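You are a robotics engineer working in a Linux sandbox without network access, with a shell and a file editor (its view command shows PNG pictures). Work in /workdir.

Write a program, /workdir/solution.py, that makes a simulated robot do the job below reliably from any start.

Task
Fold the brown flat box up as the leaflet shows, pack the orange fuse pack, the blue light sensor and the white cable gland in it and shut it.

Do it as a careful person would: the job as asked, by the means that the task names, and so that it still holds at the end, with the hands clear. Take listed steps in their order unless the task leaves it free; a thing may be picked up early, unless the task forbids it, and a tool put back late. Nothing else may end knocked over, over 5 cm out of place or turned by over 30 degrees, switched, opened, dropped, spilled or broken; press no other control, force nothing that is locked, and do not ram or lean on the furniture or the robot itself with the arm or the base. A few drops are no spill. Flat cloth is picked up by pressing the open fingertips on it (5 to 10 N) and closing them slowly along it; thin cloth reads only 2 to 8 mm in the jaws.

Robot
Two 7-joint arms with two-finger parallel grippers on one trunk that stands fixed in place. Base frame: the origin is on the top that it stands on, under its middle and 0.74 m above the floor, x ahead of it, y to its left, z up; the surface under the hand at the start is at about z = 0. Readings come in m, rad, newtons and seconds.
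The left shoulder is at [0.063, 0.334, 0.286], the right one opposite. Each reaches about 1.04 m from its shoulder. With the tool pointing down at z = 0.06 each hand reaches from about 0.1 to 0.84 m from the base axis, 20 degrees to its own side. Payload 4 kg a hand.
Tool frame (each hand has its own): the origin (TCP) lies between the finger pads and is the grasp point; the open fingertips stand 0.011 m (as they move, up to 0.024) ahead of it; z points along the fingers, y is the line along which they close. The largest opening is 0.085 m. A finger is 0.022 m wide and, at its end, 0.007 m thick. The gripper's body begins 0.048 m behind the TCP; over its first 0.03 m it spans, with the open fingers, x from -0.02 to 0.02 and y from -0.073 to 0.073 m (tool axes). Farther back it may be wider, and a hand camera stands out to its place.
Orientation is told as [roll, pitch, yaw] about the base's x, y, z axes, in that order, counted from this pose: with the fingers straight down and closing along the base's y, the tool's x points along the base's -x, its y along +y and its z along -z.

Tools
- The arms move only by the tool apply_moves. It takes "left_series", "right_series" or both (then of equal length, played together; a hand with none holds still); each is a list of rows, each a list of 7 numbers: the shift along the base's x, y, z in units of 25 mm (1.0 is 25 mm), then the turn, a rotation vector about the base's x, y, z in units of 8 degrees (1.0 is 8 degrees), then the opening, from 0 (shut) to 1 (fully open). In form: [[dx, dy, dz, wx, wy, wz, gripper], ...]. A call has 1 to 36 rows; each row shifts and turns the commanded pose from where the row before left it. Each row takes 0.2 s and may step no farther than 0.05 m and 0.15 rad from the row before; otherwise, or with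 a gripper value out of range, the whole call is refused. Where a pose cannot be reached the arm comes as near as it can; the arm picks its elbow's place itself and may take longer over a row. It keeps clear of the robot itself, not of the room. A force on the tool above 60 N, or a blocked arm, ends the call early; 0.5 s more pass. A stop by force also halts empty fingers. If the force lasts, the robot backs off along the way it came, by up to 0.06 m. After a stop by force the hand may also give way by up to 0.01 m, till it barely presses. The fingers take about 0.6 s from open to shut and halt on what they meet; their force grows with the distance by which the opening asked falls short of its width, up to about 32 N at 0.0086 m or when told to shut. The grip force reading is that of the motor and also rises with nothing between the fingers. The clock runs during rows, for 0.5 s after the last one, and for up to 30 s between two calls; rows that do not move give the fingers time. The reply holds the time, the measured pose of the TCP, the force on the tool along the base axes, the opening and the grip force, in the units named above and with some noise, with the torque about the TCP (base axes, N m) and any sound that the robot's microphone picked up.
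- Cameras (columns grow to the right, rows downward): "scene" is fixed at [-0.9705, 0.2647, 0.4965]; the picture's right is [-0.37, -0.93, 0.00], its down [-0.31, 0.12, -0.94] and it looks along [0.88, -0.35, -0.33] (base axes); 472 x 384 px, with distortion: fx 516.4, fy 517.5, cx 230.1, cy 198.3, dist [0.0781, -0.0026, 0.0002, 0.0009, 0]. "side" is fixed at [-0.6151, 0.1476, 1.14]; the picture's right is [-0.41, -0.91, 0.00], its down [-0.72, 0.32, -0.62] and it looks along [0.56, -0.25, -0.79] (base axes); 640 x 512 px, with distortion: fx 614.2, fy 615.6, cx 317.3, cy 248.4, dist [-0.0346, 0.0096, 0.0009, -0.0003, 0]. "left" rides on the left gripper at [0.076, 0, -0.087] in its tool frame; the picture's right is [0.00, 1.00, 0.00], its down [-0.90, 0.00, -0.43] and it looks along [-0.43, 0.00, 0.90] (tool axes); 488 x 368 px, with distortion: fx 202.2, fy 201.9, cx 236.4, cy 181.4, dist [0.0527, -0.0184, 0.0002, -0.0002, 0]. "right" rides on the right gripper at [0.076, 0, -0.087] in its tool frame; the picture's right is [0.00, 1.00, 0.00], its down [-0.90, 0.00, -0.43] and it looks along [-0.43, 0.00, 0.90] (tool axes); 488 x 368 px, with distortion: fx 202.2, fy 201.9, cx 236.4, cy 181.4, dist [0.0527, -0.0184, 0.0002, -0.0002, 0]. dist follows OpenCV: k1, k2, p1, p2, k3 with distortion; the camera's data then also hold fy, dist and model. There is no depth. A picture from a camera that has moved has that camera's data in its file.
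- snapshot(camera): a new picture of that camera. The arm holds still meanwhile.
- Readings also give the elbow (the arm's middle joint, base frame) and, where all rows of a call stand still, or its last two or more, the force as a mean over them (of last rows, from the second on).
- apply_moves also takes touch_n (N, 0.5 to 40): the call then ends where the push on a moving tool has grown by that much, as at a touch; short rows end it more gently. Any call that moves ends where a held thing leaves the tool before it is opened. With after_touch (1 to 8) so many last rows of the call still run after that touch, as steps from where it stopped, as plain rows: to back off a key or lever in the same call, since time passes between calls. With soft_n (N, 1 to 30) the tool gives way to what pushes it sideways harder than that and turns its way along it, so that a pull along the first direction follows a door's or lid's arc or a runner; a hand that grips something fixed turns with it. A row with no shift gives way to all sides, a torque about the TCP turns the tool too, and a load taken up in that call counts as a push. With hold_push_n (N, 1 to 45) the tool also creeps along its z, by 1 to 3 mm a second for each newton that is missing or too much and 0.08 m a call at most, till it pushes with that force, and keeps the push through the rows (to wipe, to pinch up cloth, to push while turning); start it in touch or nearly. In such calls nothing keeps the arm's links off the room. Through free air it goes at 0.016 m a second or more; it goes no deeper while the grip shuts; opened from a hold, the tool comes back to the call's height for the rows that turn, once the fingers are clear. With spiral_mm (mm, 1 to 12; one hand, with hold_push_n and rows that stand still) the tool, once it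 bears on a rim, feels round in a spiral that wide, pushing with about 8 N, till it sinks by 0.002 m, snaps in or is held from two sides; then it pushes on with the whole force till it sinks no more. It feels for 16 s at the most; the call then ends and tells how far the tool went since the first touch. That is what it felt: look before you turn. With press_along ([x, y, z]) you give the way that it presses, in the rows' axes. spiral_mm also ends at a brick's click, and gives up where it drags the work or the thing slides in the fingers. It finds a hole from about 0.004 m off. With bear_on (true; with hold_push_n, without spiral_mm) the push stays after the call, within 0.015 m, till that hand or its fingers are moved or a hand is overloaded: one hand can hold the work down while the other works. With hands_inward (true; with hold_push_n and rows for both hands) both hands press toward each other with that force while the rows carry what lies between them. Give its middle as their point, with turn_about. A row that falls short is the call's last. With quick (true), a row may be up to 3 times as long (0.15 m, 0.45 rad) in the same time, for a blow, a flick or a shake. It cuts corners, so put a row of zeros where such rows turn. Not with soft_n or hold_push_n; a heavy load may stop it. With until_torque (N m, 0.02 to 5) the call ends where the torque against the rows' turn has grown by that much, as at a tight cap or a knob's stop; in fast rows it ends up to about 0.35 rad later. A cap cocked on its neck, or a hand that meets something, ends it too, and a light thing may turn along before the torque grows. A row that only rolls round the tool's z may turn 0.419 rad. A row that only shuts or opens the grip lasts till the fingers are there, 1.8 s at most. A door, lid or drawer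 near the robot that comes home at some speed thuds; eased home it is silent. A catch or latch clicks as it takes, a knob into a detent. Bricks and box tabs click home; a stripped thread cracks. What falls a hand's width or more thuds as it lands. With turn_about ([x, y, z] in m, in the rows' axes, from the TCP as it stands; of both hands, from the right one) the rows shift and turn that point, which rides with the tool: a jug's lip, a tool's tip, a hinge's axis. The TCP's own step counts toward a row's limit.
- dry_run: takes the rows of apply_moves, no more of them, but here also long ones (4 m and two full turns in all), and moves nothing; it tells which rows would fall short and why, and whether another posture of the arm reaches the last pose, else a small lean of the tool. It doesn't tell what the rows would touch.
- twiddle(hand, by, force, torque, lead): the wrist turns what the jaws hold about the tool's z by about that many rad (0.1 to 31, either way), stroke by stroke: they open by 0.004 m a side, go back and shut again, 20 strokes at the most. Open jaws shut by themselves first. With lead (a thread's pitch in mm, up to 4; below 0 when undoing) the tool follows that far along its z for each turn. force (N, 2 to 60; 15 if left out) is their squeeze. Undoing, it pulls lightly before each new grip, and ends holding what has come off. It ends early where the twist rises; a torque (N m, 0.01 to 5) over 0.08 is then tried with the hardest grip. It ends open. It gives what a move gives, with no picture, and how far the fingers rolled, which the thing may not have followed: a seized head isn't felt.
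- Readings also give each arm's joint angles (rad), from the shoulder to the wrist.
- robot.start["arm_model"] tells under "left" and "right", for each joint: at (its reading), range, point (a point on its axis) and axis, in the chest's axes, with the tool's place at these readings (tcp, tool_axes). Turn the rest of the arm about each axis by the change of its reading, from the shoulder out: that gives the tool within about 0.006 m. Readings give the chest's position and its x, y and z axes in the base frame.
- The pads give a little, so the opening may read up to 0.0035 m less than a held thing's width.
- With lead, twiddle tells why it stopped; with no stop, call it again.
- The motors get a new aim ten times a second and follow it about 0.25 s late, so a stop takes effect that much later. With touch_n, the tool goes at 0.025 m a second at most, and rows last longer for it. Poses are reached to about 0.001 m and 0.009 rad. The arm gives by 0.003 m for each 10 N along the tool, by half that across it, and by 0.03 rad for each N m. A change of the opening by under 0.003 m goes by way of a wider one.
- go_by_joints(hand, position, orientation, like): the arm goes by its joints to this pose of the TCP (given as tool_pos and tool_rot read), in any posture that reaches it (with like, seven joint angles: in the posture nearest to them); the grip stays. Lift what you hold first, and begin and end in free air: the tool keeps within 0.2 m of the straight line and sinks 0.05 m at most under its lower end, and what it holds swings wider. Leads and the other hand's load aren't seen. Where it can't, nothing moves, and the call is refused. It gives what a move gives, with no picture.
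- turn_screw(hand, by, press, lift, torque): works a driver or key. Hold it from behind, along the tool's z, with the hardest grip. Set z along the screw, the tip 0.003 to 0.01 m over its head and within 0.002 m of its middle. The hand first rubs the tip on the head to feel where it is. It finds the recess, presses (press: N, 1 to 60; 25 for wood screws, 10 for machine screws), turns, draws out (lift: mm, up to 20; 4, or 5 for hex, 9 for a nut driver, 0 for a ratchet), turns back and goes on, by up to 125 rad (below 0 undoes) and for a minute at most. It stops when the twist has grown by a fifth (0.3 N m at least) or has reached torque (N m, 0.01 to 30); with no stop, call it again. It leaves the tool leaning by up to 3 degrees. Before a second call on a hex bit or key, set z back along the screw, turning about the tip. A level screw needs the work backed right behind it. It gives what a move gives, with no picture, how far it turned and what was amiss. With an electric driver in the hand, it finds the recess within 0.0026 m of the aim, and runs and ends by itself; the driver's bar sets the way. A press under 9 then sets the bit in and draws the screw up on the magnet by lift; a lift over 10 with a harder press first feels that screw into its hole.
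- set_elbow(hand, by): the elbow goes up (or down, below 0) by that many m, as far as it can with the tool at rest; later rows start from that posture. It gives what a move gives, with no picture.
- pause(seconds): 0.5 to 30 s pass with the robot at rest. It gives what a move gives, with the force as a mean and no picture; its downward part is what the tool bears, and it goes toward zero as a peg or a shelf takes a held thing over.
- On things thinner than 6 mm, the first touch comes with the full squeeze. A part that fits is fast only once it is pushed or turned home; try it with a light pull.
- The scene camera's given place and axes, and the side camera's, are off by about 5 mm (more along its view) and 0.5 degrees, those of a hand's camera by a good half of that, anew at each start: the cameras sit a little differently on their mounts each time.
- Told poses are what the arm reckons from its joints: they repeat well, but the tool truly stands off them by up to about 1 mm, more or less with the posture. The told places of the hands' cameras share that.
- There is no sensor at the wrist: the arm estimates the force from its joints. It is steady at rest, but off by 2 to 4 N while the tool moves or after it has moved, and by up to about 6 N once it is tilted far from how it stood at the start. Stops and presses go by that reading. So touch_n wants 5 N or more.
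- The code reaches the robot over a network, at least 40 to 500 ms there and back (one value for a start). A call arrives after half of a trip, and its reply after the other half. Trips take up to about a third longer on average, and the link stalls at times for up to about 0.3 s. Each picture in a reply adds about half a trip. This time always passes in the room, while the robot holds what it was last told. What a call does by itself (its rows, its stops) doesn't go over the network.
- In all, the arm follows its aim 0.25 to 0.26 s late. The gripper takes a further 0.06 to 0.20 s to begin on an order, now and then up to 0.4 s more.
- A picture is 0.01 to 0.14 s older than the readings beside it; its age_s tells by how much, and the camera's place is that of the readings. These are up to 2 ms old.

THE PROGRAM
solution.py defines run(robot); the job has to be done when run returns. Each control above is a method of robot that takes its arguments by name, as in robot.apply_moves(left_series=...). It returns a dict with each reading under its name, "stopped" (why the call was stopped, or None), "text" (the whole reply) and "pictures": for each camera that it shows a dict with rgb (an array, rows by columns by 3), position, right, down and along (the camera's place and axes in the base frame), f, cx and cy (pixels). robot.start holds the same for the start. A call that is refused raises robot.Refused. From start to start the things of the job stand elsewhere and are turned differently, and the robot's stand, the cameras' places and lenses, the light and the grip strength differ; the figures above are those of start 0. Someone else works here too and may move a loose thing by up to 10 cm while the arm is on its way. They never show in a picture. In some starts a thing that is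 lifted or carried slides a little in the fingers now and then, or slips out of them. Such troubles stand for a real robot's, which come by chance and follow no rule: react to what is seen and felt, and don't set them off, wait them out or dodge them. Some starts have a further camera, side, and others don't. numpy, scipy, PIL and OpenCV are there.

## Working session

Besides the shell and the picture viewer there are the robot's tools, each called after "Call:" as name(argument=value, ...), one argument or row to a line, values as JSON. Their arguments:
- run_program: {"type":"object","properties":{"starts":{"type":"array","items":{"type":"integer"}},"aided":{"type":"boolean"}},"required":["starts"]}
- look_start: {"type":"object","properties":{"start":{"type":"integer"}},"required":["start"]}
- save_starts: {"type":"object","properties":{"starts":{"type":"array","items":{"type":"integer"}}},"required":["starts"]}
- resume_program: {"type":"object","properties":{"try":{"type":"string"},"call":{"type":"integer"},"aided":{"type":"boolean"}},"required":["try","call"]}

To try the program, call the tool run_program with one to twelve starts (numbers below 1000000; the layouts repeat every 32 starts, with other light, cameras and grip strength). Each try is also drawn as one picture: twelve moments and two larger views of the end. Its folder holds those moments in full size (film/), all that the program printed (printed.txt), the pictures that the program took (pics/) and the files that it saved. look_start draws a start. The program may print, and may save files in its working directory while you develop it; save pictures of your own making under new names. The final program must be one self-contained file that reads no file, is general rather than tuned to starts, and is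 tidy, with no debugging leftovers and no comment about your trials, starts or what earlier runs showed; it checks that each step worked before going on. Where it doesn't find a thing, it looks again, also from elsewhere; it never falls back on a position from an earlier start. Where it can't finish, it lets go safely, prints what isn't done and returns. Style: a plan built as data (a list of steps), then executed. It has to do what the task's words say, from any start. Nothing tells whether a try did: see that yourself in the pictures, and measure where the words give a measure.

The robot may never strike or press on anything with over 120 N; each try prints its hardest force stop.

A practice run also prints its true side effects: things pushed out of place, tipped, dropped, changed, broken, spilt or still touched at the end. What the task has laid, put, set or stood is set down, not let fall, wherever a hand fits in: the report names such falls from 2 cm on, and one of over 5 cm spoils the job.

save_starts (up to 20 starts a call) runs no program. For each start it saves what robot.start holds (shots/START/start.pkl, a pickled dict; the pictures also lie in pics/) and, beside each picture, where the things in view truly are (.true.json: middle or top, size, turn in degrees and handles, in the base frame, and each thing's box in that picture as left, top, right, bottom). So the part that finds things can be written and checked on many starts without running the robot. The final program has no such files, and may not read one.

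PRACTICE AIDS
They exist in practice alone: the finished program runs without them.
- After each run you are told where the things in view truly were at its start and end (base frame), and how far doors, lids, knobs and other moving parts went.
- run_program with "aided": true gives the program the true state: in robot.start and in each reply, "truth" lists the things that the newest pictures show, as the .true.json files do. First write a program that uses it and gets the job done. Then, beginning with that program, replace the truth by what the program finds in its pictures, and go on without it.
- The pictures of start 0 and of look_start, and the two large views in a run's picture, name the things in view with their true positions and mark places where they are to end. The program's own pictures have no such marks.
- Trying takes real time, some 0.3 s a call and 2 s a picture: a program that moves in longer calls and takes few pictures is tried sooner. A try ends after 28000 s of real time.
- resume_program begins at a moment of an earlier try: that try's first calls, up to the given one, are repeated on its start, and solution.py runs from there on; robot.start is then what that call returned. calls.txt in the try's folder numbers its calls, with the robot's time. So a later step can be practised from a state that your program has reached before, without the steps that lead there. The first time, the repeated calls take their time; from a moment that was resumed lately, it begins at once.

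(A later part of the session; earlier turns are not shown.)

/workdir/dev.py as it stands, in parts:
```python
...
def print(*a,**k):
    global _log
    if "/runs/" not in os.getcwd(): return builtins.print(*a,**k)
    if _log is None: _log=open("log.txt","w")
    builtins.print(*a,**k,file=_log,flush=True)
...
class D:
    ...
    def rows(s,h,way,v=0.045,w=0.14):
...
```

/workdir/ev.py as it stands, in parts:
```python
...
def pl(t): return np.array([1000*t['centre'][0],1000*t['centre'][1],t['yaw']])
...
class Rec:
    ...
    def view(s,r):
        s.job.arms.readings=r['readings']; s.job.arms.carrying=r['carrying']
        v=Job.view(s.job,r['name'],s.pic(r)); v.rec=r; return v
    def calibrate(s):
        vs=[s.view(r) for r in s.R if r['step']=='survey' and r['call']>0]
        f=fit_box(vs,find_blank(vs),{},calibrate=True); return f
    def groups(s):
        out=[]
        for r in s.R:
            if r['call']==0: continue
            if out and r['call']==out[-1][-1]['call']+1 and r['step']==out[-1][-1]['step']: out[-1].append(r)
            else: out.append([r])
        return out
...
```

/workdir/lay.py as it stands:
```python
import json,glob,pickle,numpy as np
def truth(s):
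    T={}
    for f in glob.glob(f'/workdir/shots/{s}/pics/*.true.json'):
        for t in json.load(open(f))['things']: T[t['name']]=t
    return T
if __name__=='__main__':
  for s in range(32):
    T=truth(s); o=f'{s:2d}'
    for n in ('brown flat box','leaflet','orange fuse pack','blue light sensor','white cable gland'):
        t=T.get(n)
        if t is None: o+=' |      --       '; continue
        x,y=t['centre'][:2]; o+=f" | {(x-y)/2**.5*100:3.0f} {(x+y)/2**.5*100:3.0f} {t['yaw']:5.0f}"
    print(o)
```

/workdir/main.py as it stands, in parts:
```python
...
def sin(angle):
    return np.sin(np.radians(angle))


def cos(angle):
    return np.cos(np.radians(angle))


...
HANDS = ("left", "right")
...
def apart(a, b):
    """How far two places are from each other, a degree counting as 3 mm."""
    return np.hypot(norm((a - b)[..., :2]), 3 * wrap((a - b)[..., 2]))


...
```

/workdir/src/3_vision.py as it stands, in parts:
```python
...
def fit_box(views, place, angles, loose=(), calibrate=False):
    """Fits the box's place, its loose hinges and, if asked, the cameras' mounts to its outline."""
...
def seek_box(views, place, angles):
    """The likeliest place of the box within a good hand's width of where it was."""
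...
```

```bash
cd /workdir; grep -h "click" runs/049_start*/log.txt | cut -c1-140; cat fake.py; cat > el.py <<'EOF'
from ev import *
rng=np.random.default_rng(0); rows=[]
for run in sys.argv[1:]:
    c=Rec(run); c.calibrate()
    for g in c.groups():
        r=g[-1]
        if 'look' not in g[0]['why'] or 'check' in g[0]['why']: continue
        vs=[c.view(x) for x in g if x['name'] in HANDS]; T=pl(r['truth']['box']); A=r['angles']
        f0=fit_box(vs,r['place'],A,list(A))
        for k in range(2):
            a=rng.uniform(0,360); d=rng.uniform(15,100); p=T+[d*cos(a),d*sin(a),rng.uniform(-20,20)]
            f=fit_box(vs,p,A,list(A)); s=fit_box(vs,seek_box(vs,p,A),A,list(A))
            rows.append([f0.share,f0.doubt,apart(f0.place,T),f.share,f.doubt,apart(f.place,T),s.share,s.doubt,apart(s.place,T)])
            if (f.share>.5 and apart(f.place,T)>8) or apart(s.place,T)>8 or f0.share<.62: print(run,g[0]['call'],r['step'][:20],len(vs),np.round(rows[-1],2).tolist())
R=np.array(rows); print(len(R),'direct ok',(R[:,5]<8).mean(),'seek ok',(R[:,8]<8).mean()); np.set_printoptions(precision=2); print(np.percentile(R[:,:3],[0,5,50,95,100],axis=0).T)
EOF
python3 el.py 049_start14 049_start4 049_start23
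```

```text
   #183 t394 apply  (lF[ 5.  4. 31.]) r[  1.9 -78.6  71.4] w0 F[-2. -1.  2.] !! heard: click, click
   #230 t527 apply  (lF[ 0.  1. 29.]) r[  1.8 -78.9  10.1] w28 F[ 2. -2. -0.] !! heard: click, click wt=81 iw=98
   #283 t547 apply  (lF[ 1.  2. 23.]) r[  1.3 -75.8  55.8] w0 F[ 2.  6. 14.] !! heard: click, click wt=81 iw=98
"""kinematic stand-in for the robot: tests the planner on all layouts"""
import sys,time,pickle,traceback
import main; from main import *
from lay import truth
np.set_printoptions(precision=0,suppress=True,linewidth=200)
ST=np.array([[1,-1],[1,1]])/2**.5
def st(p): return np.r_[ST@p[:2],wrap(p[2])]
def pl(t): return np.array([1000*t['centre'][0],1000*t['centre'][1],t['yaw']])
class Fake:
    class Refused(Exception): pass
    def __init__(s,n):
        s.start=pickle.load(open(f'shots/{n}/start.pkl','rb')); s.q={h:np.array(s.start[h+'_joint angles']) for h in HANDS}
        s.w={h:85. for h in HANDS}; s.cmd={h:links(h,s.q[h])[2:4] for h in HANDS}; s.t=0; s.held=0; s.worst={}; s.job=None
        s.start={**s.start,**s.read()}
    def read(s):
        r={'stopped':None,'text':'','clock':s.t}
        for h in HANDS:
            p,R=s.cmd[h]; r.update({h+'_tool_pos':p/1000,h+'_tool_rot':Rotation.from_matrix(R@TOOL_DOWN).as_euler('xyz'),h+'_gripper_width':max(s.w[h],s.held)/1000,h+'_wrist_force':[0,0,0],h+'_joint angles':s.q[h]})
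        return r
    def watch(s,h):
        b=body_balls(h,s.q[h],s.w[h]); o=OTHER[h]
        for k,v in (('joint',100*np.minimum(s.q[h]-JOINT_LOW,JOINT_HIGH-s.q[h]).min()),('room',s.job.room.gap(b)+s.job.room.doubt),('arms',b.gap(body_balls(o,s.q[o],s.w[o])))):
            s.worst[k]=round(min(s.worst.get(k,99),v))
    def apply_moves(s,**k):
        for h in HANDS:
            for row in k.get(h+'_series',[]):
                assert norm(np.array(row[:3]))<=2 and norm(np.array(row[3:6]))*8<=8.59
                p,R=s.cmd[h]; s.cmd[h]=p+25*np.array(row[:3]),cv2.Rodrigues(np.radians(8*np.array(row[3:6])))[0]@R; s.w[h]=85*row[6]
                for _ in range(2): s.q[h]=follow(h,s.q[h],*s.cmd[h],1)
            s.watch(h)
        s.t+=0.8+0.2*len(next(v for v in k.values() if isinstance(v,list))); return s.read()
    def pause(s,seconds): s.t+=seconds+.3; return s.read()
    def go_by_joints(s,hand,position,orientation,like):
        s.t+=1.5+np.abs(s.q[hand]-like).max(); s.q[hand]=np.array(like); s.cmd[hand]=links(hand,s.q[hand])[2:4]; s.watch(hand); return s.read()
Worker.press=lambda s,n:None
ROOMS=pickle.load(open('rooms.pkl','rb'))
class FJob(Job):
    def view(s,*a): return None
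    def look(s,*h): s.robot.t+=.5*len(h)
    def find_again(s,*a): pass
    def survey(s):
        R=ROOMS[s.n]; s.robot.job=s; s.place=R['box']; s.room.leaflet=R['leaflet']; s.room.bench=R['bench']; s.parts=dict(R['parts']); s.room.doubt=12
    def shift_part(s,name,target,boxed=False):
        s.robot.held=PARTS[name].size[1]; a=s.parts[name]; h=super().shift_part(name,target,boxed); s.robot.held=0; s.arms.readings=s.robot.read()
        if not boxed: s.say('   park',name,st(a),st(s.parts[name]),h); s.count['park']+=1
    def begin(s,roles,path=()):
        w=super().begin(roles,path); c=s.last
        if len(path): s.count['slide']+=1
        s.say('   ', 'slide to '+str(st(path[-1])) if len(path) else 'at '+str(st(s.place)),f'ease {c.ease:.2f}',[(t.hand[0],t.role.styles.index(t.style),round(t.cost,2)) for t in c.trials]); 
        if not len(path): s.count['ease']=round(min(s.count['ease'],c.ease),2)
        return w
    def bring(s,c,*a): s.last=c; super().bring(c,*a)
def trial(n,verbose):
    r=Fake(n); job=FJob(r); job.n=n; job.count=dict(park=0,slide=0,ease=1); job.say=(lambda *a:print(*a,flush=True)) if verbose else lambda *a:None
    main.print=job.say; job.survey(); steps=list(PLAN); t0=time.time()
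    while steps:
        job.say(steps[0].name,f't={r.t:.0f} cpu={time.time()-t0:.0f}')
        if not carry_out(job,steps): break
        steps.pop(0)
    print(n,'OK' if not steps else 'FAIL '+steps[0].name,job.count,r.worst,f't={r.t:.0f} cpu={time.time()-t0:.0f}',flush=True)
if __name__=='__main__':
    v=sys.argv[1]=='-v'
    for n in sys.argv[1+v:]:
        try: trial(int(n),v)
        except Exception: print(n,'CRASH',traceback.format_exc())
049_start14 40 turn the left back e 1 [0.9, 0.67, 2.14, 0.83, 4.08, 35.22, 0.91, 0.69, 1.92]
049_start14 302 pack the orange fuse 1 [0.9, 2.44, 1.3, 0.6, 39.02, 73.72, 0.9, 2.44, 1.31]
049_start14 318 pack the blue light  1 [0.98, 2.8, 1.25, 0.0, 45.0, 112.66, 0.86, 39.18, 23.02]
049_start14 335 pack the white cable 1 [0.98, 4.02, 2.77, 0.03, 44.89, 105.7, 0.44, 39.42, 42.49]
049_start4 179 roll the inner wall  2 [0.45, 1.66, 15.51, 0.11, 2.36, 97.89, 0.52, 1.0, 19.72]
049_start4 179 roll the inner wall  2 [0.45, 1.66, 15.51, 0.38, 1.78, 15.8, 0.52, 1.32, 19.2]
049_start4 434 pack the blue light  1 [0.98, 2.53, 1.06, 0.03, 44.07, 101.87, 0.91, 38.98, 19.93]
049_start4 450 pack the white cable 1 [0.91, 2.12, 1.12, 0.38, 5.32, 23.72, 0.23, 9.12, 98.84]
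049_start4 450 pack the white cable 1 [0.91, 2.12, 1.12, 0.02, 40.0, 70.02, 0.0, 45.0, 70.48]
049_start4 462 shut the lid 1 [0.85, 1.66, 1.39, 0.63, 38.95, 37.12, 0.86, 1.19, 3.52]
049_start4 469 shut the lid 1 [0.94, 3.82, 1.32, 0.53, 6.26, 46.9, 0.95, 3.83, 1.28]
049_start23 176 crease the front wal 1 [0.88, 0.95, 1.64, 0.66, 2.68, 69.79, 0.88, 0.94, 1.63]
049_start23 257 fold the lid's wings 2 [0.85, 0.6, 1.43, 0.71, 1.96, 9.01, 0.85, 0.59, 1.43]
049_start23 305 fold the back wall u 1 [0.93, 2.43, 1.97, 0.42, 5.3, 65.28, 0.43, 4.67, 54.55]
049_start23 324 pack the orange fuse 1 [0.94, 1.21, 1.27, 0.0, 45.0, 111.58, 0.09, 3.9, 78.92]
049_start23 341 pack the blue light  1 [0.98, 1.7, 2.7, 0.01, 38.24, 49.08, 0.74, 39.74, 27.79]
049_start23 357 pack the white cable 1 [0.95, 39.78, 1.8, 0.0, 45.0, 64.78, 0.31, 39.55, 22.78]
128 direct ok 0.234375 seek ok 0.9140625
[[ 0.45  0.67  0.88  0.98  0.98]
 [ 0.35  0.41  0.7   3.21 39.78]
 [ 0.41  0.58  1.82  3.46 15.51]]
```

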